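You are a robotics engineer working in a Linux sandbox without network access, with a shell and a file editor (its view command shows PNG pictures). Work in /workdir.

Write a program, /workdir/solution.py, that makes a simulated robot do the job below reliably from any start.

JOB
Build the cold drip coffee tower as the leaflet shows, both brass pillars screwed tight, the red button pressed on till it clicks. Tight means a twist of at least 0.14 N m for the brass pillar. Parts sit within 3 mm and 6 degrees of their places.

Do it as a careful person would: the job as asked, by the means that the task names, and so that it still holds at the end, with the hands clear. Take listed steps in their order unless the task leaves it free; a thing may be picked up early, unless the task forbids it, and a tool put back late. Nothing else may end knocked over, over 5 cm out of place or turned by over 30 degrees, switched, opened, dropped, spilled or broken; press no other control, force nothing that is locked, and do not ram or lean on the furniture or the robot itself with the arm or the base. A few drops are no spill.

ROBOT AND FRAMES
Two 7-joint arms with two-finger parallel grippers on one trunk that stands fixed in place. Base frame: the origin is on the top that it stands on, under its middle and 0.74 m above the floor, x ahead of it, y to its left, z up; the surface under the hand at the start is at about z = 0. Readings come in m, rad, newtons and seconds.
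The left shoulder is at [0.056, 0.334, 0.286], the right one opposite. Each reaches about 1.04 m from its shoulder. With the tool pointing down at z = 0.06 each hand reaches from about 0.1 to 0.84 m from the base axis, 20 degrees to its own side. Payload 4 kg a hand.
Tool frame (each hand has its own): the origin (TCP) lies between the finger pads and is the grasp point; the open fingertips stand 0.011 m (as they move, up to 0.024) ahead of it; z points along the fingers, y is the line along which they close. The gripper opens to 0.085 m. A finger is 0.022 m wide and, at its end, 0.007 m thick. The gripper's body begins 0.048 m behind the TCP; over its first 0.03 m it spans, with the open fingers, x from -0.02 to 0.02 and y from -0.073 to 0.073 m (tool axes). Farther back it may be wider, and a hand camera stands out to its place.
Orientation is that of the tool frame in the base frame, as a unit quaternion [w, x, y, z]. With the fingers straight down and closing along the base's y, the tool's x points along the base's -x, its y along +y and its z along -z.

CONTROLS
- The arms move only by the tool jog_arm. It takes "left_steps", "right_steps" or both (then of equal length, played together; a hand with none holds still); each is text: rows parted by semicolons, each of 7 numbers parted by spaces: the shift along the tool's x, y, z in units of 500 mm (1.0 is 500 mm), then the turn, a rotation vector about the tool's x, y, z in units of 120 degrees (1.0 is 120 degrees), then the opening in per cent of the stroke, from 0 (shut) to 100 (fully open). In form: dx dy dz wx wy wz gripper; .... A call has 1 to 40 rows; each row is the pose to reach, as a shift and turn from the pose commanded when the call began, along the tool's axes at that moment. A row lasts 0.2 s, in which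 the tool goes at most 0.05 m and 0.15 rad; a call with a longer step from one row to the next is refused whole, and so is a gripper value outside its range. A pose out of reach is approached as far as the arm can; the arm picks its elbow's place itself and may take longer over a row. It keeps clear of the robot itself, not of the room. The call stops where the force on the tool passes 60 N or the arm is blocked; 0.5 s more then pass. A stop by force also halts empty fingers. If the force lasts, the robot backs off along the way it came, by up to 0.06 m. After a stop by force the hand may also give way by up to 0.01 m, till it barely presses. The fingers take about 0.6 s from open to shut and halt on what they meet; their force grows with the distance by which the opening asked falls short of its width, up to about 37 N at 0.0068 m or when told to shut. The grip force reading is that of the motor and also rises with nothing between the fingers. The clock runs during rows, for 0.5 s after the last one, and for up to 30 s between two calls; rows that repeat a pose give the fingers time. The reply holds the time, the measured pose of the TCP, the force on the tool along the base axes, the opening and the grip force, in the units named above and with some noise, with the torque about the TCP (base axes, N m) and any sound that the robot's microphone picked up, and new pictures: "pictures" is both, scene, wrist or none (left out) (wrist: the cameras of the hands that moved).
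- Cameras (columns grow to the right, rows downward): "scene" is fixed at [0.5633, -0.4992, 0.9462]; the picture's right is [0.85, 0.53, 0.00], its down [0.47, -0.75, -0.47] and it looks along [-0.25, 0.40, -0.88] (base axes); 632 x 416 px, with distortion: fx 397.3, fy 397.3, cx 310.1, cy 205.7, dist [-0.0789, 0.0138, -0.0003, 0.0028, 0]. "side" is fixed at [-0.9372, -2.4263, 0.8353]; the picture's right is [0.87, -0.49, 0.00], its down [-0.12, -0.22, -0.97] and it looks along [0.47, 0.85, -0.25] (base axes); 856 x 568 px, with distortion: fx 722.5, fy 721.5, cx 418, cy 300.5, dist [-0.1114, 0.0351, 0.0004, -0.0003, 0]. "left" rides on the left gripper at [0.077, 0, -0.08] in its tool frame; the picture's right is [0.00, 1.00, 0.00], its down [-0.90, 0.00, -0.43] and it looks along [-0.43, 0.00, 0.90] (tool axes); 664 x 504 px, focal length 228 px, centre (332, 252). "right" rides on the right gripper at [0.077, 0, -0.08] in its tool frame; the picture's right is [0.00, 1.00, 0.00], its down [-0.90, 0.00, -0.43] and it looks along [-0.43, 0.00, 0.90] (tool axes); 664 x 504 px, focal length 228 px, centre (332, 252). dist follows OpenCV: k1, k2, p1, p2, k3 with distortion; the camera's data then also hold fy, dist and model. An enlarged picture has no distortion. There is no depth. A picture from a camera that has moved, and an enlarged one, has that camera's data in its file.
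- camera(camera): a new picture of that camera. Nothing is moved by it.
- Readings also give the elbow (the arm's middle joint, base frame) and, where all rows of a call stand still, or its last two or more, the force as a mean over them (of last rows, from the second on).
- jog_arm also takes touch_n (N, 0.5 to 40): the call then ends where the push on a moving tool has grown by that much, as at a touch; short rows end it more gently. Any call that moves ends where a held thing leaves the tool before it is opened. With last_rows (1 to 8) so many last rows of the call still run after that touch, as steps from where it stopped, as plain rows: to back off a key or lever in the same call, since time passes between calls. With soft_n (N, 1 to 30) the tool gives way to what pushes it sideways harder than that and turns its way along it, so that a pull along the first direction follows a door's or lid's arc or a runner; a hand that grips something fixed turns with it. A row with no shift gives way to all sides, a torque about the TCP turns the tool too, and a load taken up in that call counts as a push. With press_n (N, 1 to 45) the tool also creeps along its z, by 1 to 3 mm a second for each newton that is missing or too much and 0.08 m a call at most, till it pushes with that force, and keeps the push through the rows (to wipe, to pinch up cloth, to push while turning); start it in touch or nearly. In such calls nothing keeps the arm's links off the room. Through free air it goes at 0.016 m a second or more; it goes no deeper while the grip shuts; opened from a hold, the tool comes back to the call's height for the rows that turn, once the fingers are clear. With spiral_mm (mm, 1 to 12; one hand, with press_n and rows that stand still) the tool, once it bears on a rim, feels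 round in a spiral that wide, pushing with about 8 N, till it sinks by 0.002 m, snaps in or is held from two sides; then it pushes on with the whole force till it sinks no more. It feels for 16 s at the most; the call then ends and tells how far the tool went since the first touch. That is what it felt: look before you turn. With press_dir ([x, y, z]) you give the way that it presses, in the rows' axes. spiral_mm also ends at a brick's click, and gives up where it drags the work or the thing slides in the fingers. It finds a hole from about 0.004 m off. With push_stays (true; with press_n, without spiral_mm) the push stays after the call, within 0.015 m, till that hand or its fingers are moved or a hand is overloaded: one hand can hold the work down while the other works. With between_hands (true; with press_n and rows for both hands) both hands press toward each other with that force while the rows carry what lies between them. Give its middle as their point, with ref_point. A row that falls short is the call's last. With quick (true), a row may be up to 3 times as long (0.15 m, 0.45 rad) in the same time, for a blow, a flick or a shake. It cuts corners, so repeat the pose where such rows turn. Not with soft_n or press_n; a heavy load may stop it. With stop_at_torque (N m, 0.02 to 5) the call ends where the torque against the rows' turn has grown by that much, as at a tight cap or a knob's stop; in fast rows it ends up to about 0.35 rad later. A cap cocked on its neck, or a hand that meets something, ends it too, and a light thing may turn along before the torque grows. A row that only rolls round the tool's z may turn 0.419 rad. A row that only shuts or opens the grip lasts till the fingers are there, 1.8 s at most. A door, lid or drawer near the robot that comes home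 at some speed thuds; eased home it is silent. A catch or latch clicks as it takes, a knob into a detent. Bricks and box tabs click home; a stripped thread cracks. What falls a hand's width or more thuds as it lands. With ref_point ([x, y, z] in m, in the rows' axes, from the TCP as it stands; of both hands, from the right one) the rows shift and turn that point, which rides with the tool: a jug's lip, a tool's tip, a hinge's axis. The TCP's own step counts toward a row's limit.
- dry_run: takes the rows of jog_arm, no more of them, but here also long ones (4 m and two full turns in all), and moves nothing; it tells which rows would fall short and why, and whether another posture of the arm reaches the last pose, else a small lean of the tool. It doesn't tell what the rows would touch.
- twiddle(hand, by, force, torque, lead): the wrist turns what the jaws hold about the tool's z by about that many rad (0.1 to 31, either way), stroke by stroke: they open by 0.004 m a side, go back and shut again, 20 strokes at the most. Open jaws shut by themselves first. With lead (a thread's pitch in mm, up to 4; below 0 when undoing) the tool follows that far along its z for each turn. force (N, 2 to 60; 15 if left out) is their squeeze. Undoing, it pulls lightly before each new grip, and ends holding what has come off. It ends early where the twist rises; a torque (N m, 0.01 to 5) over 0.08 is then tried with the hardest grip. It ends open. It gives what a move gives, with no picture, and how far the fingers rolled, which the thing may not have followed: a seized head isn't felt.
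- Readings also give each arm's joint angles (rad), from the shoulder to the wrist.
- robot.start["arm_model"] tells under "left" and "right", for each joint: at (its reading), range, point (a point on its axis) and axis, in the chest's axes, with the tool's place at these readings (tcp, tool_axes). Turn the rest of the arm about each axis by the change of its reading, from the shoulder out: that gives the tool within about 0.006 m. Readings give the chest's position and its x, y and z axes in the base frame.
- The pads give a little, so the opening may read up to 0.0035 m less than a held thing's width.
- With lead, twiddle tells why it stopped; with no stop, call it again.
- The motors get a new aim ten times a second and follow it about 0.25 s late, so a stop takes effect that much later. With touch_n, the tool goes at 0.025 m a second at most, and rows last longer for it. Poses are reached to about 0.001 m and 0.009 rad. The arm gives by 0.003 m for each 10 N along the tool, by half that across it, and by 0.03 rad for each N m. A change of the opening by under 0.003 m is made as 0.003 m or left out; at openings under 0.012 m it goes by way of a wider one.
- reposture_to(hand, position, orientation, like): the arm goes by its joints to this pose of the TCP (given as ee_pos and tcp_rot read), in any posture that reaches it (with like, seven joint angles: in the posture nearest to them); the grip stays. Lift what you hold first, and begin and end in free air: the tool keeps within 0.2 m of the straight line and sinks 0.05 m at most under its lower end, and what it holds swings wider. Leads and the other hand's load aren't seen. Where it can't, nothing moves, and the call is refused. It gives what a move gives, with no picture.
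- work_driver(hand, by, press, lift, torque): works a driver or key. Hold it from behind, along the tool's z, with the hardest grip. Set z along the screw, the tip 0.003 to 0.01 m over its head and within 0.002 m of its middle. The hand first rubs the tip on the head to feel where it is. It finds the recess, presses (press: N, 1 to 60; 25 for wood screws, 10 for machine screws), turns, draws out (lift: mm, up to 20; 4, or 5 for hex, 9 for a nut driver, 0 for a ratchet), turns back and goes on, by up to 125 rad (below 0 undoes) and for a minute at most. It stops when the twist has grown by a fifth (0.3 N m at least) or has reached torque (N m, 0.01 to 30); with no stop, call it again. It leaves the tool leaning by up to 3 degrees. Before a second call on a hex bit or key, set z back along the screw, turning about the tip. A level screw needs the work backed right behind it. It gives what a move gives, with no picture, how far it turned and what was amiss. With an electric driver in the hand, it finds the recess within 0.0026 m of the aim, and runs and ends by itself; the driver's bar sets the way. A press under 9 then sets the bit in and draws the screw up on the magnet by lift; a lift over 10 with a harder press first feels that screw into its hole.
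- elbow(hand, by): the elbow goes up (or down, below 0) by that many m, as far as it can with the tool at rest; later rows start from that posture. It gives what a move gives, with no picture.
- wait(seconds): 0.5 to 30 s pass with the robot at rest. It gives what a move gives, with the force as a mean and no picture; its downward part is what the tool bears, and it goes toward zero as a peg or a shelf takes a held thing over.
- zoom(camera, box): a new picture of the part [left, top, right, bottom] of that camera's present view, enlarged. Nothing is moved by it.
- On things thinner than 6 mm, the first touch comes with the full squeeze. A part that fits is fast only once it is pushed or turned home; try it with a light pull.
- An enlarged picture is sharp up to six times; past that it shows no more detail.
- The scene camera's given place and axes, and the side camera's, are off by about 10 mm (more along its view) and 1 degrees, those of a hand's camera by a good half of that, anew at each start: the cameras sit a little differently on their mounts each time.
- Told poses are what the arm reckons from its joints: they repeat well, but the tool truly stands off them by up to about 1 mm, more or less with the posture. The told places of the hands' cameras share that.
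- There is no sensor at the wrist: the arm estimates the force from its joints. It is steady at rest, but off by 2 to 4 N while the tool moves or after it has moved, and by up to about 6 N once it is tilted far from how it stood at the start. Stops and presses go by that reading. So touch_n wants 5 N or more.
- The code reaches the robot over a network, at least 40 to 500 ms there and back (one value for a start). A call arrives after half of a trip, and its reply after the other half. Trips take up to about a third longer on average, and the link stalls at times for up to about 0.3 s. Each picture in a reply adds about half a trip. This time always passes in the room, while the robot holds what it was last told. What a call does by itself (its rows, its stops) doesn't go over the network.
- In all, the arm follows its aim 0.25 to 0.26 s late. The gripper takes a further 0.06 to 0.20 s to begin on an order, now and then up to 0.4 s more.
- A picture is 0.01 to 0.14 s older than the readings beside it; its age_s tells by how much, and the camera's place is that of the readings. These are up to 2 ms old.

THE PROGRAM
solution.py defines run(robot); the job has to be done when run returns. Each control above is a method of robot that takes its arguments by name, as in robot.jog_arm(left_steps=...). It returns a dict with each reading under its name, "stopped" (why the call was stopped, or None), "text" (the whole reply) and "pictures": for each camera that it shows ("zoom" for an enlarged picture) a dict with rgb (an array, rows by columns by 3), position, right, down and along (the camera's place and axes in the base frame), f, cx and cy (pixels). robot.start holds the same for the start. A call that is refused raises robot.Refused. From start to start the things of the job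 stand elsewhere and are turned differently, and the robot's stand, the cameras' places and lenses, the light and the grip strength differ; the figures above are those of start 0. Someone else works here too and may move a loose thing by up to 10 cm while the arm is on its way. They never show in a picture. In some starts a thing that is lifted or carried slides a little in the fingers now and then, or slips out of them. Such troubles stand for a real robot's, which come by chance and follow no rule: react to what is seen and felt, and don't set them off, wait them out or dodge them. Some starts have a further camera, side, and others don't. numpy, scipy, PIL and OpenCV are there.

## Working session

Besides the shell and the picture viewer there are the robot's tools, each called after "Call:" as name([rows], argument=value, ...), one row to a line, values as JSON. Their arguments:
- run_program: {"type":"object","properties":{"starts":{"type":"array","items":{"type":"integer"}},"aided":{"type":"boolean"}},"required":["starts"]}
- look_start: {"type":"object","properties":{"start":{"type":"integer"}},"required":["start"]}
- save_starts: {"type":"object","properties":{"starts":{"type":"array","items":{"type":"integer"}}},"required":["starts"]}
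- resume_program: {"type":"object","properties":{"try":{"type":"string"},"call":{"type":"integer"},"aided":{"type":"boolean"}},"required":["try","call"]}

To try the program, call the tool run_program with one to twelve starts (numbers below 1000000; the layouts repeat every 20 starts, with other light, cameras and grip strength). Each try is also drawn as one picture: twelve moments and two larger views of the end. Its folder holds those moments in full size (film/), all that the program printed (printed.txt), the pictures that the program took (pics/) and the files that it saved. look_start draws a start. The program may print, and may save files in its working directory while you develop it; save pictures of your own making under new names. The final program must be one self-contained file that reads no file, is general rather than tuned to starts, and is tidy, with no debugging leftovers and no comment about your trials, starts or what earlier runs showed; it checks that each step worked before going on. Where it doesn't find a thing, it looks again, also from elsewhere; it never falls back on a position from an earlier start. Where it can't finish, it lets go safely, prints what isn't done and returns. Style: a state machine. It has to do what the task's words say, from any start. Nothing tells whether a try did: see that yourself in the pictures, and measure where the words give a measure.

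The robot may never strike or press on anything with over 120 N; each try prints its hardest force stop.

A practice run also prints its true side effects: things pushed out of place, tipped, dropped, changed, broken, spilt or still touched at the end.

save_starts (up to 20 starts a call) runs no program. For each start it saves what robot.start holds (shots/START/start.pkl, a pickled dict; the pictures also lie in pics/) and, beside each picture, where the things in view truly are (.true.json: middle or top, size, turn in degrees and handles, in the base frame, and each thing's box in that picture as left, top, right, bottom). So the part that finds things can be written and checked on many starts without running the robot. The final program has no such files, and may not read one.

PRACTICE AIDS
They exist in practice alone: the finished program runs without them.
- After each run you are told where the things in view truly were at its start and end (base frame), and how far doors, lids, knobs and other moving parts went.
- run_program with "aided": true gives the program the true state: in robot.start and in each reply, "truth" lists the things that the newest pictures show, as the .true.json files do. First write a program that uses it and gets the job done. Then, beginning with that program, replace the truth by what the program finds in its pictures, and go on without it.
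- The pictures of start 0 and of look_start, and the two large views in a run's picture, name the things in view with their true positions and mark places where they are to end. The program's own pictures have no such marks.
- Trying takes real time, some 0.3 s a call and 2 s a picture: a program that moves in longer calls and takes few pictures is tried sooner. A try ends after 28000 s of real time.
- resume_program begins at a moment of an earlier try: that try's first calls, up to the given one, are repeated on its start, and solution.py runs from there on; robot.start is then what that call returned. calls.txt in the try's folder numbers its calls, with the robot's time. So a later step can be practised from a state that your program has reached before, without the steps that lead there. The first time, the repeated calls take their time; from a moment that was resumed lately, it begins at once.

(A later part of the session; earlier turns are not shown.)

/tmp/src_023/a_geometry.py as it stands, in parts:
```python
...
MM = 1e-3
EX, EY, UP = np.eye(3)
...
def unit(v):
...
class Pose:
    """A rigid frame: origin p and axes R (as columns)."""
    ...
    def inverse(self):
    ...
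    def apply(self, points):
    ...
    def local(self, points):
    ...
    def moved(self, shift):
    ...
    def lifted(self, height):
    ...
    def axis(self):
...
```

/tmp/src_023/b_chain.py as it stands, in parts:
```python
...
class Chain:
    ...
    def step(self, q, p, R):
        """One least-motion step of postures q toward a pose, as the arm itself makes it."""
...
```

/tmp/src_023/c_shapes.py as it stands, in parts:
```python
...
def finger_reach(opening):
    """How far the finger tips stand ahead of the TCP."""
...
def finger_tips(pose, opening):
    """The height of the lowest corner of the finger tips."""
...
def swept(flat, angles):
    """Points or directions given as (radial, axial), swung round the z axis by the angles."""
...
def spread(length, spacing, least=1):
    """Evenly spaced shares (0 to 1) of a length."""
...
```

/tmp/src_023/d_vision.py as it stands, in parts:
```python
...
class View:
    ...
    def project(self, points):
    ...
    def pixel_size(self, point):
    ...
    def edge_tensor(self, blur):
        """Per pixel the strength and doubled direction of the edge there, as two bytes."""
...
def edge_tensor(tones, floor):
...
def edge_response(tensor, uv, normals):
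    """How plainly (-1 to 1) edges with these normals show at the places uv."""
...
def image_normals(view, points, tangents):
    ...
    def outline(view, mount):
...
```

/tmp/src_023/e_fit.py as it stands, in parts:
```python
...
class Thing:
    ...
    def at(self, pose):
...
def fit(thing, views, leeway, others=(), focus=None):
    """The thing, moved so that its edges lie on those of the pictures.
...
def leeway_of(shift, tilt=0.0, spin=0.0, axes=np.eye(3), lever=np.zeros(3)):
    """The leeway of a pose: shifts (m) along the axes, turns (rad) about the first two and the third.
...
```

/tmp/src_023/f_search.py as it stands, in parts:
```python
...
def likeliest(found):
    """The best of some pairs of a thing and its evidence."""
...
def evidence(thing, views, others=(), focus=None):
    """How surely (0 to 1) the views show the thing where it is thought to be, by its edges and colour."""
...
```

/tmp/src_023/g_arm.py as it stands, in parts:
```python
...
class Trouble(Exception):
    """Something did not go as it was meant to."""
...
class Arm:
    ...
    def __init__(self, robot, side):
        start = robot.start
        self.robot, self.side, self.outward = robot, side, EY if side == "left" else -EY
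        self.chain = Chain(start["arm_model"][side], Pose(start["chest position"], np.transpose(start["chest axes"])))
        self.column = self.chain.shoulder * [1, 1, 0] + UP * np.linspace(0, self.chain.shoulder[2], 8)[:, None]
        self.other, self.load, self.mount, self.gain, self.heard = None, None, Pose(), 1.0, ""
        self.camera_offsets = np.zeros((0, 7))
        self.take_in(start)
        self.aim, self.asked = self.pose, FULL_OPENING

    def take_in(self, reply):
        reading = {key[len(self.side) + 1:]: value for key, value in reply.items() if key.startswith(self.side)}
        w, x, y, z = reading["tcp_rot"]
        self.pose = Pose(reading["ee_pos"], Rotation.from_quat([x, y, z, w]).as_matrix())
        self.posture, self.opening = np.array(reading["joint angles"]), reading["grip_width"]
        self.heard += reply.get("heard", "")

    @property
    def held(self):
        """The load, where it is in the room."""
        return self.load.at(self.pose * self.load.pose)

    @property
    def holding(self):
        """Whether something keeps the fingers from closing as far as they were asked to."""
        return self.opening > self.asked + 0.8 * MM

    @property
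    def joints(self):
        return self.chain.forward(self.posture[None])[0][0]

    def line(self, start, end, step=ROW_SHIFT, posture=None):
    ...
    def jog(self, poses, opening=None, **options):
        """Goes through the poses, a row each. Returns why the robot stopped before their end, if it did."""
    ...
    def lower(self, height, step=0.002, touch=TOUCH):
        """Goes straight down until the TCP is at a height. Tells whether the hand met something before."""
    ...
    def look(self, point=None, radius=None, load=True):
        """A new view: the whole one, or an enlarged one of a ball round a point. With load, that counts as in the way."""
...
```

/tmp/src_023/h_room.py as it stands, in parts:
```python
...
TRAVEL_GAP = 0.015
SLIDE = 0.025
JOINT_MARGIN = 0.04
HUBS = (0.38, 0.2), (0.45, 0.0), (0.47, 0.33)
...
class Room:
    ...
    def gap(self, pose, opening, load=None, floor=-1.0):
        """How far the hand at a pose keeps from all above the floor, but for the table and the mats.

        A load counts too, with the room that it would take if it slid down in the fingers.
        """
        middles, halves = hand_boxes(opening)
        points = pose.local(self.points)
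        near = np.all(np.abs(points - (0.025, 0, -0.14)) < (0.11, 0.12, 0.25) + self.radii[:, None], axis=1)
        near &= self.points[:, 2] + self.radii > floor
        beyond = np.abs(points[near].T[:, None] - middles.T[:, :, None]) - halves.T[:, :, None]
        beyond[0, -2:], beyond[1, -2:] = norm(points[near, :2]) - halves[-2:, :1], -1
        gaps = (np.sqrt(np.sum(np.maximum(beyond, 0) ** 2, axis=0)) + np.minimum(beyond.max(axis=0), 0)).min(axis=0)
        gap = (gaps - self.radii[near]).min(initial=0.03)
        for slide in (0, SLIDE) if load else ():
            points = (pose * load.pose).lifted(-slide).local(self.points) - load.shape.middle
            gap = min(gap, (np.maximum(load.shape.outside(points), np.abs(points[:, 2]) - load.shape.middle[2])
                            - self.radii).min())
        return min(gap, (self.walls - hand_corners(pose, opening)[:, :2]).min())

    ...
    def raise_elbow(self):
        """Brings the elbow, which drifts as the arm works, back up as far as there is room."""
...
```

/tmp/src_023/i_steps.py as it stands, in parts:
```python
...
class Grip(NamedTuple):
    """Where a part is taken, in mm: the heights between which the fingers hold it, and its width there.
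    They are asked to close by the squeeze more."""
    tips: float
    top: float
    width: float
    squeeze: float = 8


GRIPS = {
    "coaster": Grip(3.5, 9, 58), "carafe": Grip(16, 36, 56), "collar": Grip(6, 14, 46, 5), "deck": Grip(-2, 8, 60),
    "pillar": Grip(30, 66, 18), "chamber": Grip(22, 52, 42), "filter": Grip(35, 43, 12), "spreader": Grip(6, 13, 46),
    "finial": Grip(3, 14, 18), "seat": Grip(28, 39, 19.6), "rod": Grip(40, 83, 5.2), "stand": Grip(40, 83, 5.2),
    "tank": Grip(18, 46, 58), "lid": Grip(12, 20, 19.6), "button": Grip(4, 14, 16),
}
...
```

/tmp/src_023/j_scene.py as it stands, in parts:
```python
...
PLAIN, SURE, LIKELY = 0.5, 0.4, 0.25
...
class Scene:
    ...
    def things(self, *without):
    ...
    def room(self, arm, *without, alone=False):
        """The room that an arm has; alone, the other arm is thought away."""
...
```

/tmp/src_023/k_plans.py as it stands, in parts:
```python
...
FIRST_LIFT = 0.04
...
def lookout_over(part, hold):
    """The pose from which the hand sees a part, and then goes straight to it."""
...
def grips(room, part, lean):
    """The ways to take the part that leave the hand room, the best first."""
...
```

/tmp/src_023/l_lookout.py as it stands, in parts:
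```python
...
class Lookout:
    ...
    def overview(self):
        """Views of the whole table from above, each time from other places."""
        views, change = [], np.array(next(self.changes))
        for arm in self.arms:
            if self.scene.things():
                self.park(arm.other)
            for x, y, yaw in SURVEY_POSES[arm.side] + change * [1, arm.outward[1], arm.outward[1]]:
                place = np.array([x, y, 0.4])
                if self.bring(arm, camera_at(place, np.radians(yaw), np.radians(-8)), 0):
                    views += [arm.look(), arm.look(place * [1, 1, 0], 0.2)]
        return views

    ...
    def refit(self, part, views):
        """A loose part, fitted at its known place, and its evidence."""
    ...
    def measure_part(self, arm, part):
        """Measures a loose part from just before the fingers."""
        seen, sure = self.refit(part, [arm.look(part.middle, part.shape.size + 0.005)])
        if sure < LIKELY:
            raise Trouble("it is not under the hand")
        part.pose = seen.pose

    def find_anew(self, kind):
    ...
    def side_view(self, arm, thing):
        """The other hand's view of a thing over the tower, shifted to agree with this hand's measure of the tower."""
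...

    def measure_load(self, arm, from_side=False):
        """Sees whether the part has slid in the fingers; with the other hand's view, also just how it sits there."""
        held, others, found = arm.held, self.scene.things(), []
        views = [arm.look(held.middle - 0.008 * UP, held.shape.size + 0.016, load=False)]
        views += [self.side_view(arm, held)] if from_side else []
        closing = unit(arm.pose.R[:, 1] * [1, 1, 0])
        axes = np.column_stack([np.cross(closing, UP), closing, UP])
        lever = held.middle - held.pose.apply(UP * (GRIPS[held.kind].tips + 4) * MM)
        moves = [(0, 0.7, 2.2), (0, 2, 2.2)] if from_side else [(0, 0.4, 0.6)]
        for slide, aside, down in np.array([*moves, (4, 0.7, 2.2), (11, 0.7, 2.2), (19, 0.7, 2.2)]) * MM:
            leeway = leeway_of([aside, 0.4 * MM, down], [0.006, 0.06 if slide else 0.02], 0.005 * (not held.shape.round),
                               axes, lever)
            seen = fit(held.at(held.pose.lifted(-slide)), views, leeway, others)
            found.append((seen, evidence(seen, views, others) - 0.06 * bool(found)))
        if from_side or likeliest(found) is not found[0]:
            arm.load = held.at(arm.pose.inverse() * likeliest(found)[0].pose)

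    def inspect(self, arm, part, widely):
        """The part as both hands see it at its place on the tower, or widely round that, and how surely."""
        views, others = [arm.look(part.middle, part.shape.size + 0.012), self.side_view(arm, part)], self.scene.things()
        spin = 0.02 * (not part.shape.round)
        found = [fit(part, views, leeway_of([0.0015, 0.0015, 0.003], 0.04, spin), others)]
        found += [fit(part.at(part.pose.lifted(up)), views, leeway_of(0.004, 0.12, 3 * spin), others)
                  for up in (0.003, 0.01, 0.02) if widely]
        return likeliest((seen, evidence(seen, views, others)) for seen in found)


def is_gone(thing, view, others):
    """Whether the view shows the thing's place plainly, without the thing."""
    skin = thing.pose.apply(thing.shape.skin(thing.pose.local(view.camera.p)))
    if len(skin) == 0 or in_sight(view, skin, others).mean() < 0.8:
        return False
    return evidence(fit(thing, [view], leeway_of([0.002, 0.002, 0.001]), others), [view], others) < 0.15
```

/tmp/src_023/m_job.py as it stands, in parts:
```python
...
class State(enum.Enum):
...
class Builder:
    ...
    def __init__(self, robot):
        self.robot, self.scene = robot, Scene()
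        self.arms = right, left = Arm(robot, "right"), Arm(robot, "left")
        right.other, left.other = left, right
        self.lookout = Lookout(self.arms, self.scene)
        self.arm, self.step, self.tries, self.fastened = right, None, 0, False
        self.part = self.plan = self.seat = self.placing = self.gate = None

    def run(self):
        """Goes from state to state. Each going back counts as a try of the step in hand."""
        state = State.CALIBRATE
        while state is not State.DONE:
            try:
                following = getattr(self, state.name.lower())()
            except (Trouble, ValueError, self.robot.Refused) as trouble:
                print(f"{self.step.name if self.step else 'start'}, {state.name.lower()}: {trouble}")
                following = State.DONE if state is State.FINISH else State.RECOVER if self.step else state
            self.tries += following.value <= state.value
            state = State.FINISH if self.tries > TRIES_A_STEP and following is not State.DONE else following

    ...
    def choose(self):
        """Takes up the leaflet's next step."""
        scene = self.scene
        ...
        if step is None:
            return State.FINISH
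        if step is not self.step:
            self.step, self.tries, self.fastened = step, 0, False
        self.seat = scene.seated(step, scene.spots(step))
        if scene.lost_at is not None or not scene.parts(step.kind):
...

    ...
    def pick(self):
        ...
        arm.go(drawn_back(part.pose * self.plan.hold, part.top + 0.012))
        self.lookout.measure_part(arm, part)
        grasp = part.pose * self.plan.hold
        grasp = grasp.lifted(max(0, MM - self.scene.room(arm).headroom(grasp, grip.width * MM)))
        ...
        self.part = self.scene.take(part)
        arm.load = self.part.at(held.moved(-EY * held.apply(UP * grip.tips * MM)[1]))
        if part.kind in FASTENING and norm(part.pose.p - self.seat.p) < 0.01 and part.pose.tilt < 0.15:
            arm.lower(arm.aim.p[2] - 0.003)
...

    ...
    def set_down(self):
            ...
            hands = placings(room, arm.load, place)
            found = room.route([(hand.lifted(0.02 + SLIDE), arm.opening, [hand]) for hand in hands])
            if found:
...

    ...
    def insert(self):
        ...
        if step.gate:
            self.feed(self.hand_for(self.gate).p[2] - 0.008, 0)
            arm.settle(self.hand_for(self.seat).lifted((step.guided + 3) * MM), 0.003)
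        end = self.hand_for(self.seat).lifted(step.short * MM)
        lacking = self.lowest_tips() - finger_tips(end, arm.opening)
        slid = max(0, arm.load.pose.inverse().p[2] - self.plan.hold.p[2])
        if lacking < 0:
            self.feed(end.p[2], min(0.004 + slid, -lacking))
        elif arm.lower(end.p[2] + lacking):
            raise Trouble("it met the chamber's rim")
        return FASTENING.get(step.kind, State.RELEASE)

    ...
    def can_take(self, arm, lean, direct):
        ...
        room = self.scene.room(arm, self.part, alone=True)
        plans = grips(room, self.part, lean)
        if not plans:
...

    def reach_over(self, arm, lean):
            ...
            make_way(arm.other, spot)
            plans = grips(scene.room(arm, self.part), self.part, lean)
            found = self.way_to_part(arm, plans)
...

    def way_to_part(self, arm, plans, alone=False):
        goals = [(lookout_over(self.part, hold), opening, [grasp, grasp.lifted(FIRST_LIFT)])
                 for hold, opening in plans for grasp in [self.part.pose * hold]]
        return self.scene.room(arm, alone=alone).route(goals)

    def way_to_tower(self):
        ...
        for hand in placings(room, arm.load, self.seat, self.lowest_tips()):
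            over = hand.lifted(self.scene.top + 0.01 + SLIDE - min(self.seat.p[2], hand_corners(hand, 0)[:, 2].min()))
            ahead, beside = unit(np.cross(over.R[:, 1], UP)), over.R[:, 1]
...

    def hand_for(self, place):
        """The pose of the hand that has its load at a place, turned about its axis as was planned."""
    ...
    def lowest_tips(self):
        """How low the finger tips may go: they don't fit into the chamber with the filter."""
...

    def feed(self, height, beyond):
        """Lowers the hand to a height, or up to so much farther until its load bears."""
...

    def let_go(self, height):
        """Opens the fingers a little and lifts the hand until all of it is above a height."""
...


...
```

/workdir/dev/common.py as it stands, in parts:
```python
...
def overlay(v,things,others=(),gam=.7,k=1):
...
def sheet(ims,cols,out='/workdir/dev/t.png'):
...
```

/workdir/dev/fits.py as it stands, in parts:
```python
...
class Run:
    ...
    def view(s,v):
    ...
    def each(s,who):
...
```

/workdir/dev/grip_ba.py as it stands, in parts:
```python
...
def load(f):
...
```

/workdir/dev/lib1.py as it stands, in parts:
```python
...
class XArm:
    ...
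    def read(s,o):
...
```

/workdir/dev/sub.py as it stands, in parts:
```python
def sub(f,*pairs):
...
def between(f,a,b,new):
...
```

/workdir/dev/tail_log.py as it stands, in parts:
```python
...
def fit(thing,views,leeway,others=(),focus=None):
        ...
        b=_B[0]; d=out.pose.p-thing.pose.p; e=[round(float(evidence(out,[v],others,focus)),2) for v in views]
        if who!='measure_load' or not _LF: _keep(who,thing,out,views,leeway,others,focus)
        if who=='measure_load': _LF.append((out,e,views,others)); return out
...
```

```bash
cd /workdir; cat > /tmp/l5.py <<'E'
exec(open('/workdir/dev/fits.py').read())
cv2.setNumThreads(1)
def scan(rod,view,axes,now):
    angles=2*np.pi*spread(24,1)
    ring=rod.pose.apply(swept((1.45*MM,rod.shape.height),angles))
    normals=image_normals(view,ring,swept((1,0),angles+np.pi/2)@rod.pose.R.T)[1]
    S=np.arange(-3,46,.2); Y=np.arange(-1.2,1.3,.2)
    shifts=(Y[None,:,None]*axes[:,1]-(S-now)[:,None,None]*UP).reshape(-1,3)*MM
    r=edge_response(view.edge_tensor(max(1,.15*MM/view.pixel_size(ring[0]))),view.project(ring+shifts[:,None]),normals).mean(axis=1).reshape(len(S),-1).max(axis=1)
    i=np.argmax(r); r2=np.where(abs(S-S[i])>3,r,-1); j=np.argmax(r2)
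    return f'{S[i]:.1f}:{r[i]:.2f} next {S[j]:.1f}:{r[j]:.2f}'
for r in sys.argv[1:]:
    R=Run(r); o=[]
    for f,th,out,vs,oth in R.each(('measure_load',)):
        if th.kind!='rod': continue
        tool=vs[0].tool; tips=tool.apply(UP*finger_reach(GRIPS[th.kind].width*MM)); now=th.pose.local(tips)[2]*1000-GRIPS[th.kind].tips
        closing = unit(tool.R[:, 1] * [1, 1, 0]); axes = np.column_stack([np.cross(closing, UP), closing, UP])
        o.append(scan(th,vs[0],axes,now))
    print(r[9:],' | '.join(o))
E
OMP_NUM_THREADS=1 python3 /tmp/l5.py 023_start80 023_start69 023_start70 023_start72 023_start74 023_start76 023_start78 023_start79 022_start6{2,3,4,5,6,7} 022_start7{3,7}
```

```text
80 39.6:0.45 next 3.8:0.36 | 38.8:0.37 next 35.6:0.37 | 38.6:0.56 next 31.6:0.38 | 36.2:0.50 next 33.0:0.33 | 40.0:0.45 next 36.4:0.38 | 39.2:0.45 next 35.8:0.38 | 28.6:0.34 next 34.0:0.25 | 34.4:0.39 next 27.4:0.29 | 33.8:0.29 next 20.8:0.28
69 -0.2:0.75 next 2.8:0.07 | -0.4:0.72 next 42.8:0.18 | -0.4:0.79 next 44.6:0.10
70 -1.0:0.55 next 3.4:0.07 | -0.8:0.84 next 44.8:0.17 | -0.6:0.81 next 45.8:0.06
72 0.4:0.87 next -2.8:0.04 | 0.6:0.50 next 4.4:0.12 | 0.4:0.54 next -2.6:0.10
74 -0.4:0.45 next 2.6:0.05 | 0.8:0.86 next -2.2:0.16 | 0.8:0.88 next -2.4:0.06
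76 25.6:0.41 next 4.4:0.31 | 29.4:0.68 next 24.2:0.40 | 29.2:0.73 next 26.2:0.37
78 0.2:0.79 next -3.0:0.07 | 0.2:0.54 next 45.0:0.16 | -0.2:0.52 next 45.8:-0.00
79 -0.8:0.85 next 3.2:0.11 | -0.8:0.58 next 42.2:0.08 | -0.4:0.50 next 3.4:0.03
62 0.2:0.38 next 3.2:0.20 | 1.6:0.84 next -2.0:0.17 | 1.8:0.85 next -1.6:0.15
63 -0.2:0.32 next 17.2:0.17 | -0.4:0.86 next 43.2:0.20 | -0.6:0.89 next 2.4:0.10
64 0.4:0.84 next 3.4:0.23 | 0.8:0.33 next 44.0:0.29 | 0.8:0.37 next -3.0:0.21
65 -0.4:0.52 next 2.6:0.09 | -1.8:0.48 next 44.6:0.12 | -1.0:0.26 next 45.0:0.07
66 -0.2:0.55 next 2.8:0.14 | -0.6:0.50 next 43.2:0.15 | -0.4:0.56 next 4.2:0.19
67 -0.6:0.43 next 2.4:0.07 | 0.4:0.90 next -2.6:0.13 | 0.2:0.88 next 3.4:0.16
73 0.2:0.90 next -2.8:0.16 | 0.4:0.58 next 45.2:0.14 | 0.4:0.62 next 43.4:0.16
77 0.0:0.60 next 3.8:0.12 | 0.0:0.51 next -3.0:0.11 | 0.2:0.52 next -2.8:0.11
```

```bash
cd /workdir; grep -n -A32 '== approach chamber' runs/023_start71/log.txt | head -64 | cut -c1-250; grep -rh -i -m2 -A6 "dry_run" runs/00[1-6]*/printed.txt 2>/dev/null | head -30 | cut -c1-300; grep -l dry_run runs/*/calls.txt | head
```

```text
215:== approach chamber left #211 t575.5 real1401 cpu70 mb300
216-  #214 t584.9 elbow {'hand': 'right', 'by': 0.026746389715236685} p[ 222.4 -564.6  339.7] F[0.2, -1.5, 0.4] w85.3 g0.1 
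217-  plan left yaw 140 open 66 q [ 1.27  0.95 -0.26  0.86  0.21  1.35 -0.77]
218-locate chamber left #215 t589.2 real1419 cpu71 mb300
219-  fit#217 refind chamber[ 191. -301.    0.] lean[0. 0.] d[-0.6  0.7  0. ] tool-d[-0.9 -0.2 -0. ] ev[0.68]
220-  near 0.67 chamber[ 191.  -301.1    0.1] lean[0. 0.]
221-pick chamber left #217 t589.2 real1423 cpu72 mb300
222-  fit#219 measure_part chamber[ 191.1 -301.    -0. ] lean[0. 0.] d[ 0.1  0.1 -0. ] tool-d[ 0.  -0.1  0. ] ev[0.01]
223-  !! Trouble it is not under the hand
224-recover chamber left #219 t591.8 real1427 cpu72 mb300
225:== approach chamber left #221 t594.7 real1430 cpu72 mb300
226-  plan left yaw 150 open 66 q [ 1.29  0.95 -0.21  0.86  0.17  1.35 -0.93]
227-locate chamber left #222 t597.4 real1434 cpu73 mb300
228-  fit#224 refind chamber[ 189.7 -301.6    0. ] lean[0. 0.] d[-1.4 -0.6  0. ] tool-d[-0.9  1.2 -0. ] ev[0.0]
229-  near 0.01 chamber[ 195.  -306.4   -0. ] lean[0. 0.]
230-  near 0.01 chamber[ 194.8 -305.5    0.9] lean[-0.7  0.3]
231-  search chamber 0.51 chamber[ 149.8 -355.2   -1.2] lean[-0.3 -0.2] [1s]
232:== approach chamber left #224 t597.4 real1439 cpu74 mb300
233-  plan left yaw 180 open 66 q [ 1.33  1.19 -0.16  0.34  0.01  1.65 -1.39]
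234-locate chamber left #225 t603.4 real1447 cpu75 mb300
235-  fit#227 refind chamber[ 150.2 -355.6   -0. ] lean[0. 0.] d[ 0.4 -0.4 -0. ] tool-d[ 0.4  0.4 -0. ] ev[0.64]
236-  near 0.64 chamber[ 150.1 -355.6   -0.1] lean[0. 0.]
237-pick chamber left #227 t603.4 real1452 cpu75 mb300
238-  #228 t605.8 jog_arm {} p[ 158.6 -355.5  101.8] F[-1.0, -0.3, 1.9] w66.4 g0.0 left hand out of reach, approached as far as the arm can: row 2 (row 2: the arm would meet the robot's body; short by 0.012 m and 0.0 rad)
239-  #229 t606.9 jog_arm {} p[ 159.2 -355.2   99.4] F[0.3, -0.2, 1.7] w66.4 g0.1 left hand out of reach, approached as far as the arm can: row 1 (row 1: the arm would meet the robot's body; short by 0.011 m and 0.0 rad)
240-  !! Trouble the left arm stopped: it fell short
241-recover chamber left #229 t606.9 real1456 cpu75 mb300
242:== approach chamber left #231 t609.2 real1459 cpu76 mb300
243-  plan left yaw 180 open 66 q [ 1.33  1.17 -0.16  0.37  0.01  1.62 -1.39]
244-locate chamber left #232 t612.0 real1463 cpu77 mb300
245-  fit#234 refind chamber[ 149.9 -355.3    0. ] lean[0. 0.] d[-0.2  0.3  0. ] tool-d[-0.2 -0.3  0. ] ev[0.64]
246-  near 0.64 chamber[ 149.9 -355.3    0. ] lean[0. 0.]
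247-pick chamber left #234 t612.0 real1467 cpu77 mb300
248-  #235 t614.5 jog_arm {} p[ 159.1 -355.8  105.1] F[0.1, 0.1, -1.3] w66.4 g0.0 left hand out of reach, approached as far as the arm can: row 2 (row 2: the arm would meet the robot's body; short by 0.015 m and 0.0 rad)
249-  #236 t615.7 jog_arm {} p[ 159.1 -356.1  103.4] F[-0.8, 0.7, 1.8] w66.4 g0.0 left hand out of reach, approached as far as the arm can: row 1 (row 1: the arm would meet the robot's body; short by 0.007 m and 0.0 rad)
250-  !! Trouble the left arm stopped: it fell short
251-recover chamber left #236 t615.7 real1471 cpu77 mb300
252:== approach chamber left #238 t618.1 real1474 cpu77 mb300
253-  plan left yaw -180 open 66 q [ 1.33  1.17 -0.15  0.37  0.    1.63 -1.39]
254-locate chamber left #239 t621.0 real1479 cpu79 mb300
255-  fit#241 refind chamber[ 149.9 -355.4   -0. ] lean[0. 0.] d[-0.  -0.1 -0. ] tool-d[-0.   0.1  0. ] ev[0.64]
256-  near 0.64 chamber[ 149.9 -355.4   -0. ] lean[0. 0.]
257-pick chamber left #241 t621.0 real1483 cpu79 mb300
258-  #242 t623.6 jog_arm {} p[ 158.8 -354.4  103.2] F[0.1, 1.4, 2.1] w66.4 g0.1 left hand out of reach, approached as far as the arm can: row 2 (row 2: the arm would meet the robot's body; short by 0.014 m and 0.0 rad)
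259-  #243 t624.8 jog_arm {} p[ 158.9 -355.8  102.2] F[-0.2, -0.5, 1.6] w66.4 g0.0 left hand out of reach, approached as far as the arm can: row 1 (row 1: the arm would meet the robot's body; short by 0.013 m and 0.0 rad)
260-  !! Trouble the left arm stopped: it fell short
261-recover chamber left #243 t624.8 real1487 cpu79 mb300
262:== approach chamber left #245 t627.1 real1490 cpu79 mb300
263-  plan left yaw 180 open 66 q [ 1.34  1.19 -0.14  0.33  0.    1.66 -1.39]
264-locate chamber left #246 t630.1 real1496 cpu80 mb300
265-  fit#248 refind chamber[ 150.1 -355.4   -0. ] lean[0. 0.] d[ 0.2 -0.1 -0. ] tool-d[ 0.2  0.1 -0. ] ev[0.63]
266-  near 0.63 chamber[ 150.1 -355.4   -0. ] lean[0. 0.]
267-pick chamber left #248 t630.1 real1500 cpu80 mb300
268-  #249 t632.7 jog_arm {} p[ 159.1 -355.3  100.5] F[0.0, -0.1, 1.4] w66.4 g0.0 left hand out of reach, approached as far as the arm can: row 2 (row 2: the arm would meet the robot's body; short by 0.012 m and 0.0 rad)
269-  #250 t633.8 jog_arm {} p[ 159.4 -355.5  101.1] F[0.1, 0.0, 1.5] w66.4 g0.0 left hand out of reach, approached as far as the arm can: row 1 (row 1: the arm would meet the robot's body; short by 0.012 m and 0.017 rad)
270-  !! Trouble the left arm stopped: it fell short
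271-recover chamber left #250 t633.8 real1504 cpu80 mb300
272:== approach chamber left #252 t636.1 real1507 cpu80 mb300
273-  plan left yaw -180 open 66 q [ 1.33  1.17 -0.14  0.37 -0.01  1.62 -1.39]
274-locate chamber left #253 t639.1 real1512 cpu82 mb300
275-  fit#255 refind chamber[ 150.  -355.6   -0. ] lean[0. 0.] d[-0.  -0.1 -0. ] tool-d[-0.   0.1  0. ] ev[0.63]
276-  near 0.63 chamber[ 150.  -355.6   -0. ] lean[0. 0.]
277-pick chamber left #255 t639.1 real1516 cpu82 mb300
278-  #256 t641.5 jog_arm {} p[ 158.7 -354.8  101.9] F[-1.4, 1.8, 0.5] w66.4 g0.0 left hand out of reach, approached as far as the arm can: row 2 (row 2: the arm would meet the robot's body; short by 0.012 m and 0.0 rad)
runs/005_start0/calls.txt
```

```bash
cd /workdir; grep -n "SLIDE" src/*; python3 - <<'E'
exec(open('/workdir/dev/sub.py').read())
between('src/l_lookout.py','    def measure_load(','    def inspect(','''    def measure_load(self, arm, from_side=False):
        """Sees whether the part has slid in the fingers; with the other hand's view, also just how it sits there."""
        held = arm.held
        views = [arm.look(held.middle - 0.008 * UP, held.shape.size + 0.016, load=False)]
        views += [self.side_view(arm, held)] if from_side else []
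        seen = fit_load(held, views, self.scene.things(), arm.slid)
        arm.load, arm.slid = held.at(arm.pose.inverse() * seen.pose), arm.slid + (held.middle - seen.middle)[2]

''')
sub('src/l_lookout.py','''def is_gone(''','''def fit_load(held, views, others, slid):
    """A held part as the views show it, the holding hand's first. It is known to have slid so far already."""
    grip, closing = GRIPS[held.kind], unit(views[0].tool.R[:, 1] * [1, 1, 0])
    axes = np.column_stack([np.cross(closing, UP), closing, UP])
    lever = held.middle - held.pose.apply(UP * (slid + (grip.tips + 4) * MM))
    guesses = [(0, 0.7, 2.2), (0, 2, 2.2)] if views[1:] else [(0, 0.4, 0.6)]
    if held.kind != "rod":
        guesses += [(slide - slid, 0.7, 2.2) for slide in np.arange(0.004, grip.span, 0.007)]
    elif slide := slide_of_cap(held, views[0], closing, np.arange(-0.003, grip.span, 0.0002) - slid):
        guesses = [(slide, 0.7, 2.2)]
    found = []
    for slide, aside, down in guesses:
        leeway = leeway_of(np.array([aside, 0.4, down]) * MM, [0.006, 0.06 if slide or slid > 0.003 else 0.02],
                           0.005 * (not held.shape.round), axes, lever)
        seen = fit(held.at(held.pose.lifted(-slide)), views, leeway, others)
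        found.append((seen if slide or views[1:] else held, evidence(seen, views, others) - 0.06 * bool(found)))
    return likeliest(found)[0]


def slide_of_cap(rod, view, closing, slides):
    """Which of the slides, if any, the rod has made: only the little disc on its top tells that."""
    angles = 2 * np.pi * spread(24, 1)
    rim = rod.pose.apply(swept(rod.shape.bodies[0].outline[-2], angles))
    normals = image_normals(view, rim, swept((1, 0), angles + np.pi / 2) @ rod.pose.R.T)[1]
    plain = np.max([edge_response(view.edge_tensor(1), view.project(rim + aside - UP * slides[:, None, None]), normals)
                    .mean(axis=1) for aside in np.linspace(-closing, closing, 13) * 1.2 * MM], axis=0)
    return slides[np.argmax(plain)] * (plain.max() > max(0.3, 0.15 + plain[np.abs(slides) < 0.004].max(initial=0)))


def is_gone(''',
'''        """Measures a loose part from just before the fingers."""
        seen, sure = self.refit(part, [arm.look(part.middle, part.shape.size + 0.005)])
        if sure < LIKELY:
            raise Trouble("it is not under the hand")
        part.pose = seen.pose
''','''        """Measures a loose part from just before the fingers. Tells whether it is there."""
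        seen, sure = self.refit(part, [arm.look(part.middle, part.shape.size + 0.005)])
        if sure >= LIKELY:
            part.pose = seen.pose
        return sure >= LIKELY
''')
sub('src/i_steps.py','''    squeeze: float = 8
''','''    squeeze: float = 8

    @property
    def span(self):
        """How far (m) the part can slide in the fingers before it leaves them."""
        return (self.top - self.tips + 3) * MM
''')
sub('src/g_arm.py','''        self.other, self.load, self.mount, self.gain, self.heard = None, None, Pose(), 1.0, ""
''','''        self.other, self.load, self.slid, self.mount, self.gain, self.heard = None, None, 0.0, Pose(), 1.0, ""
''','''    @property
    def holding(self):''','''    @property
    def slack(self):
        """The room to leave under the load, should it slide."""
        return max(0.025, GRIPS[self.load.kind].span - self.slid)

    @property
    def holding(self):''')
sub('src/h_room.py','SLIDE = 0.025\n','','for slide in (0, SLIDE) if load','for slide in (0, self.arm.slack) if load')
sub('src/m_job.py','hand.lifted(0.02 + SLIDE)','hand.lifted(0.02 + arm.slack)','0.01 + SLIDE - min(','0.01 + arm.slack - min(')
E
python3 dev/build.py; cat > /tmp/l6.py <<'E'
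exec(open('/workdir/dev/fits.py').read())
cv2.setNumThreads(1); ims=[]
for r in sys.argv[2:]:
    R=Run(r); load=None; o=[]
    for f,th,out,vs,oth in R.each(('measure_load',)):
        if th.kind!=sys.argv[1]: continue
        tool=vs[0].tool
        if load is None: load=tool.inverse()*th.pose; slid=0
        held=th.at(tool*load); seen=fit_load(held,vs,oth,slid); slid+=(held.middle-seen.middle)[2]; load=tool.inverse()*seen.pose
        o.append(f'{len(vs)}:{slid*1000:.1f} foot{np.round(load.p[:2]*1000,1)} t{np.degrees(load.axis[0]):.1f}')
        if slid>.01 and len(ims)<16:
            for v in vs: im=overlay(v,[seen],oth,k=1.5); c=np.clip(v.project(seen.middle)*1.5,[100,250],[896,506]).astype(int); ims.append(im[c[1]-250:c[1]+250,c[0]-100:c[0]+100])
    print(r[9:],' | '.join(o))
if ims: sheet(ims[:16],8)
E
OMP_NUM_THREADS=1 python3 /tmp/l6.py rod 023_start76 023_start80 023_start69 023_start70 023_start72 023_start74  023_start78 023_start79 022_start6{2,3,4,5,6,7} 022_start7{3,7}
```

```text
src/h_room.py:7:SLIDE = 0.025
src/h_room.py:53:        for slide in (0, SLIDE) if load else ():
src/m_job.py:141:            found = room.route([(hand.lifted(0.02 + SLIDE), arm.opening, [hand]) for hand in hands])
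src/m_job.py:294:            over = hand.lifted(self.scene.top + 0.01 + SLIDE - min(self.seat.p[2], hand_corners(hand, 0)[:, 2].min()))
2213 lines
76 1:0.0 foot[-0.8  0.2] t-0.1 | 1:27.1 foot[ 0.3 -0.5] t0.7 | 2:28.3 foot[-1.  -0.8] t1.0
80 1:0.0 foot[-0.6 -0.4] t0.2 | 1:38.4 foot[-0.3  0.5] t0.4 | 2:39.0 foot[-1.5  0.4] t0.8 | 1:39.0 foot[-1.5  0.4] t0.8 | 1:39.0 foot[-1.5  0.4] t0.8 | 2:36.8 foot[-2.2  0.7] t1.0 | 1:36.8 foot[-2.2  0.7] t1.0 | 1:36.8 foot[-2.2  0.7] t1.0 | 2:39.1 foot[2.8 0.3] t-1.3
69 1:0.0 foot[ 0.1 -0.9] t0.2 | 1:0.0 foot[ 0.1 -0.9] t0.2 | 2:-0.0 foot[ 0.  -0.3] t0.2
70 1:0.0 foot[ 0.4 -0.6] t-0.2 | 1:0.0 foot[ 0.4 -0.6] t-0.2 | 2:-0.1 foot[ 0.6 -0.6] t-0.0
72 1:0.0 foot[-0.1  0.9] t-0.0 | 1:0.0 foot[-0.1  0.9] t-0.0 | 2:0.2 foot[-0.7  0.4] t0.1
74 1:0.0 foot[-0.1 -0.4] t0.1 | 1:0.0 foot[-0.1 -0.4] t0.1 | 2:1.2 foot[ 0.1 -0.3] t0.1
78 1:0.0 foot[-1.3  0.7] t0.3 | 1:0.0 foot[-1.3  0.7] t0.3 | 2:-0.2 foot[-1.3  0.2] t0.3
79 1:0.0 foot[-0.1 -0.4] t0.1 | 1:0.0 foot[-0.1 -0.4] t0.1 | 2:-0.2 foot[-0.6  0.1] t0.4
62 1:0.0 foot[ 1.2 -0. ] t-0.1 | 1:0.0 foot[ 1.2 -0. ] t-0.1 | 2:0.7 foot[1.4 0.2] t0.0
63 1:0.0 foot[ 1.4 -1.1] t0.1 | 1:0.0 foot[ 1.4 -1.1] t0.1 | 2:0.1 foot[ 0.6 -0.2] t0.7
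64 1:0.0 foot[ 0.5 -0.9] t0.3 | 1:0.0 foot[ 0.5 -0.9] t0.3 | 2:1.8 foot[-0.2 -0.2] t0.2
65 1:0.0 foot[-0.3  0.2] t0.1 | 1:0.0 foot[-0.3  0.2] t0.1 | 2:1.7 foot[-1.4  0.2] t0.5
66 1:0.0 foot[ 0.9 -0.6] t0.1 | 1:0.0 foot[ 0.9 -0.6] t0.1 | 2:-0.3 foot[ 1.  -0.3] t-0.1
67 1:0.0 foot[ 1.4 -0.4] t-0.0 | 1:0.0 foot[ 1.4 -0.4] t-0.0 | 2:-0.1 foot[1. 0.] t0.1
73 1:0.0 foot[-0.2 -0.7] t0.2 | 1:0.0 foot[-0.2 -0.7] t0.2 | 2:1.6 foot[-0.4 -0.3] t0.2
77 1:0.0 foot[-0.3  0.9] t0.3 | 1:0.0 foot[-0.3  0.9] t0.3 | 2:0.0 foot[-0.9  0.3] t0.6
```

View /workdir/dev/t.png

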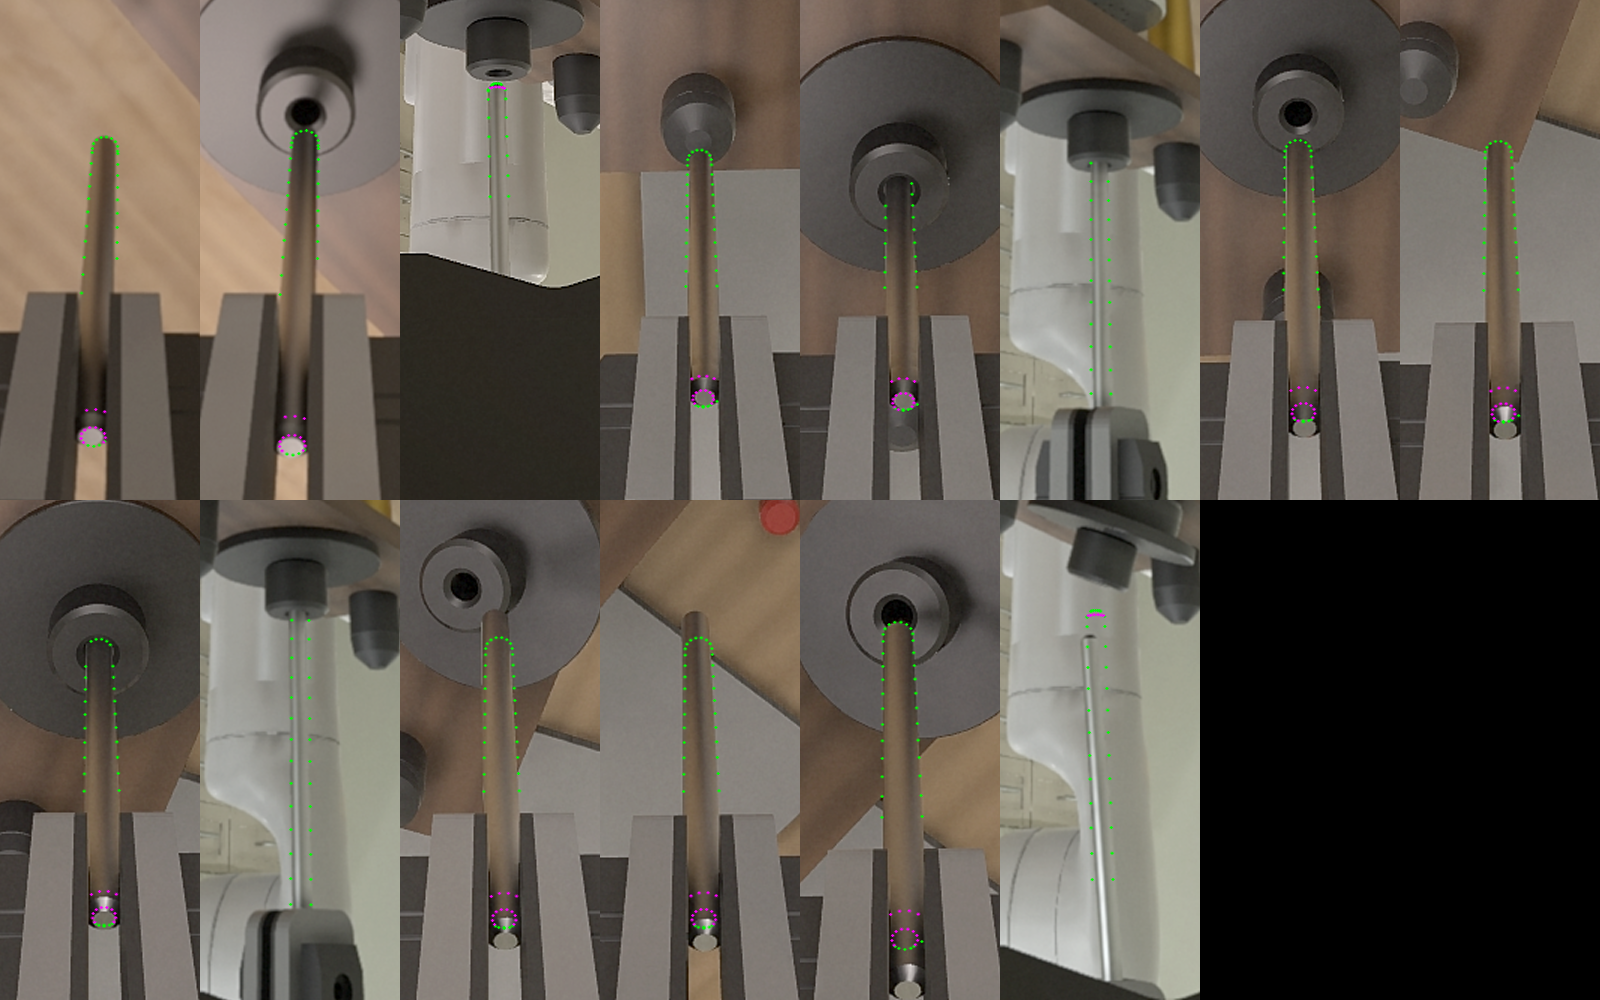

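```bash
cd /workdir; python3 - <<'E'
exec(open('/workdir/dev/sub.py').read())
sub('src/l_lookout.py','max(0.3, 0.15 + plain','max(0.3, 0.07 + plain')
between('src/m_job.py','    def feed(','    def let_go(','''    def feed(self, place, beyond):
        """Lowers the load to a place, or up to so much farther until it bears. Where it bears too soon, and not
        because it has slid in the fingers, the hand feels for the way in."""
        def early():
            return arm.pose.p[2] - self.hand_for(place).p[2] - 0.2 * abs(arm.slid)

        arm = self.arm
        for _ in range(2):
            if not arm.lower(self.hand_for(place).p[2] - beyond) or early() < 1.5 * MM:
                return
            self.lookout.measure_load(arm)
            if early() < 1.5 * MM:
                return
            arm.jog([arm.aim] * 3, press_n=10, spiral_mm=3, press_dir=[float(x) for x in -arm.aim.R[2]])
            if early() < 3.5 * MM:
                return
        raise Trouble(f"it stays {early() / MM:.0f} mm above its place")

''')
sub('src/m_job.py','self.feed(self.hand_for(self.gate).p[2] - 0.008, 0)','self.feed(self.gate.lifted(-0.008), 0)',
'''        end = self.hand_for(self.seat).lifted(step.short * MM)
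        lacking = self.lowest_tips() - finger_tips(end, arm.opening)
        slid = max(0, arm.load.pose.inverse().p[2] - self.plan.hold.p[2])
        if lacking < 0:
            self.feed(end.p[2], min(0.004 + slid, -lacking))
        elif arm.lower(end.p[2] + lacking):
''','''        end = self.seat.lifted(step.short * MM)
        lacking = self.lowest_tips() - finger_tips(self.hand_for(end), arm.opening)
        if lacking < 0:
            self.feed(end, min(0.004 + max(0, arm.slid), -lacking))
        elif arm.lower(self.hand_for(end).p[2] + lacking):
''',
'''        self.lookout.measure_part(arm, part)
''','''        if not self.lookout.measure_part(arm, part):
            return State.APPROACH
''',
'''        arm.load = self.part.at(held.moved(-EY * held.apply(UP * grip.tips * MM)[1]))
''','''        arm.load, arm.slid = self.part.at(held.moved(-EY * held.apply(UP * grip.tips * MM)[1])), 0.0
''',
'''        self.arm, self.step, self.tries, self.fastened = right, None, 0, False
''','''        self.arm, self.step, self.tries, self.fastened, self.misses = right, None, 0, False, []
''',
'''            self.step, self.tries, self.fastened = step, 0, False
''','''            self.step, self.tries, self.fastened, self.misses = step, 0, False, []
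''',
'''{state.name.lower()}: {trouble}")
''','''{state.name.lower()}: {trouble}")
                if state in (State.APPROACH, State.PICK) and self.plan and not self.arm.load:
                    self.misses.append((self.arm, self.plan))
''',
'''        for arm in self.arms:
            self.scene.room(arm).raise_elbow()
        ways = [(abs(lean) - 0.7 * direct + 0.55 * (self.seat.p - self.part.middle) @ arm.outward, (arm, lean, direct))
''','''        self.plan = None
        for arm in self.arms:
            self.scene.room(arm).raise_elbow()
        ways = [(abs(lean) - 0.7 * direct + 0.55 * (self.seat.p - self.part.middle) @ arm.outward
                 + sum(0.2 + 0.3 * (plan.lean == lean) for tried, plan in self.misses if tried is arm), (arm, lean, direct))
''',
'plans = grips(room, self.part, lean)','plans = grips(room, self.part, lean, self.misses)',
'plans = grips(scene.room(arm, self.part), self.part, lean)','plans = grips(scene.room(arm, self.part), self.part, lean, self.misses)',
'''        goals = [(lookout_over(self.part, hold), opening, [grasp, grasp.lifted(FIRST_LIFT)])
                 for hold, opening in plans for grasp in [self.part.pose * hold]]''',
'''        goals = [(lookout_over(self.part, plan.hold), plan.opening, [grasp, grasp.lifted(FIRST_LIFT)])
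                 for plan in plans for grasp in [self.part.pose * plan.hold]]''')
E
grep -n "hold" src/*.py | grep -v "^src/k_plans" | cut -c1-170; python3 - <<'E'
exec(open('/workdir/dev/fits.py').read())
R=Run('023_start80')
n=[i for i,c in enumerate(R.pics) if c[0] in (468,469)]; print(n,[R.files[i] for i in n])
sheet([cv2.imread(R.files[i]) for i in n],2)
E
```

```text
src/c_shapes.py:27:    """Boxes (middles and half sizes in the tool frame) that hold all of the hand.
src/c_shapes.py:29:    The first four are a finger. The last two hold its round body and the wrist.
src/g_arm.py:29:    """One arm with its hand and camera: what it reads, what it holds and how it is moved."""
src/g_arm.py:59:    def holding(self):
src/g_arm.py:108:        if self.load and ("left the tool" in (reply["stopped"] or "") or not self.holding):
src/i_steps.py:6:    """Where a part is taken, in mm: the heights between which the fingers hold it, and its width there.
src/l_lookout.py:232:    """A held part as the views show it, the holding hand's first. It is known to have slid so far already."""
src/m_job.py:104:        arm.go(drawn_back(part.pose * self.plan.hold, part.top + 0.012))
src/m_job.py:107:        grasp = part.pose * self.plan.hold
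src/m_job.py:115:        if not -4.5 < arm.opening / MM - grip.width < 2 or not arm.holding:
src/m_job.py:199:            if self.fastened or arm.pose.p[2] < (self.seat * self.plan.hold).p[2] - 0.006:
src/m_job.py:238:        if arm.load and arm.holding:
src/m_job.py:250:        """Tells what is left undone, puts down what a hand still holds and clears the hands."""
src/m_job.py:271:        load = Thing(self.step.kind, plans[0].hold.inverse())
src/m_job.py:290:        goals = [(lookout_over(self.part, plan.hold), plan.opening, [grasp, grasp.lifted(FIRST_LIFT)])
src/m_job.py:291:                 for plan in plans for grasp in [self.part.pose * plan.hold]]
[196, 197] ['/workdir/runs/023_start80/pics/510_right.png', '/workdir/runs/023_start80/pics/511_zoom.png']
```

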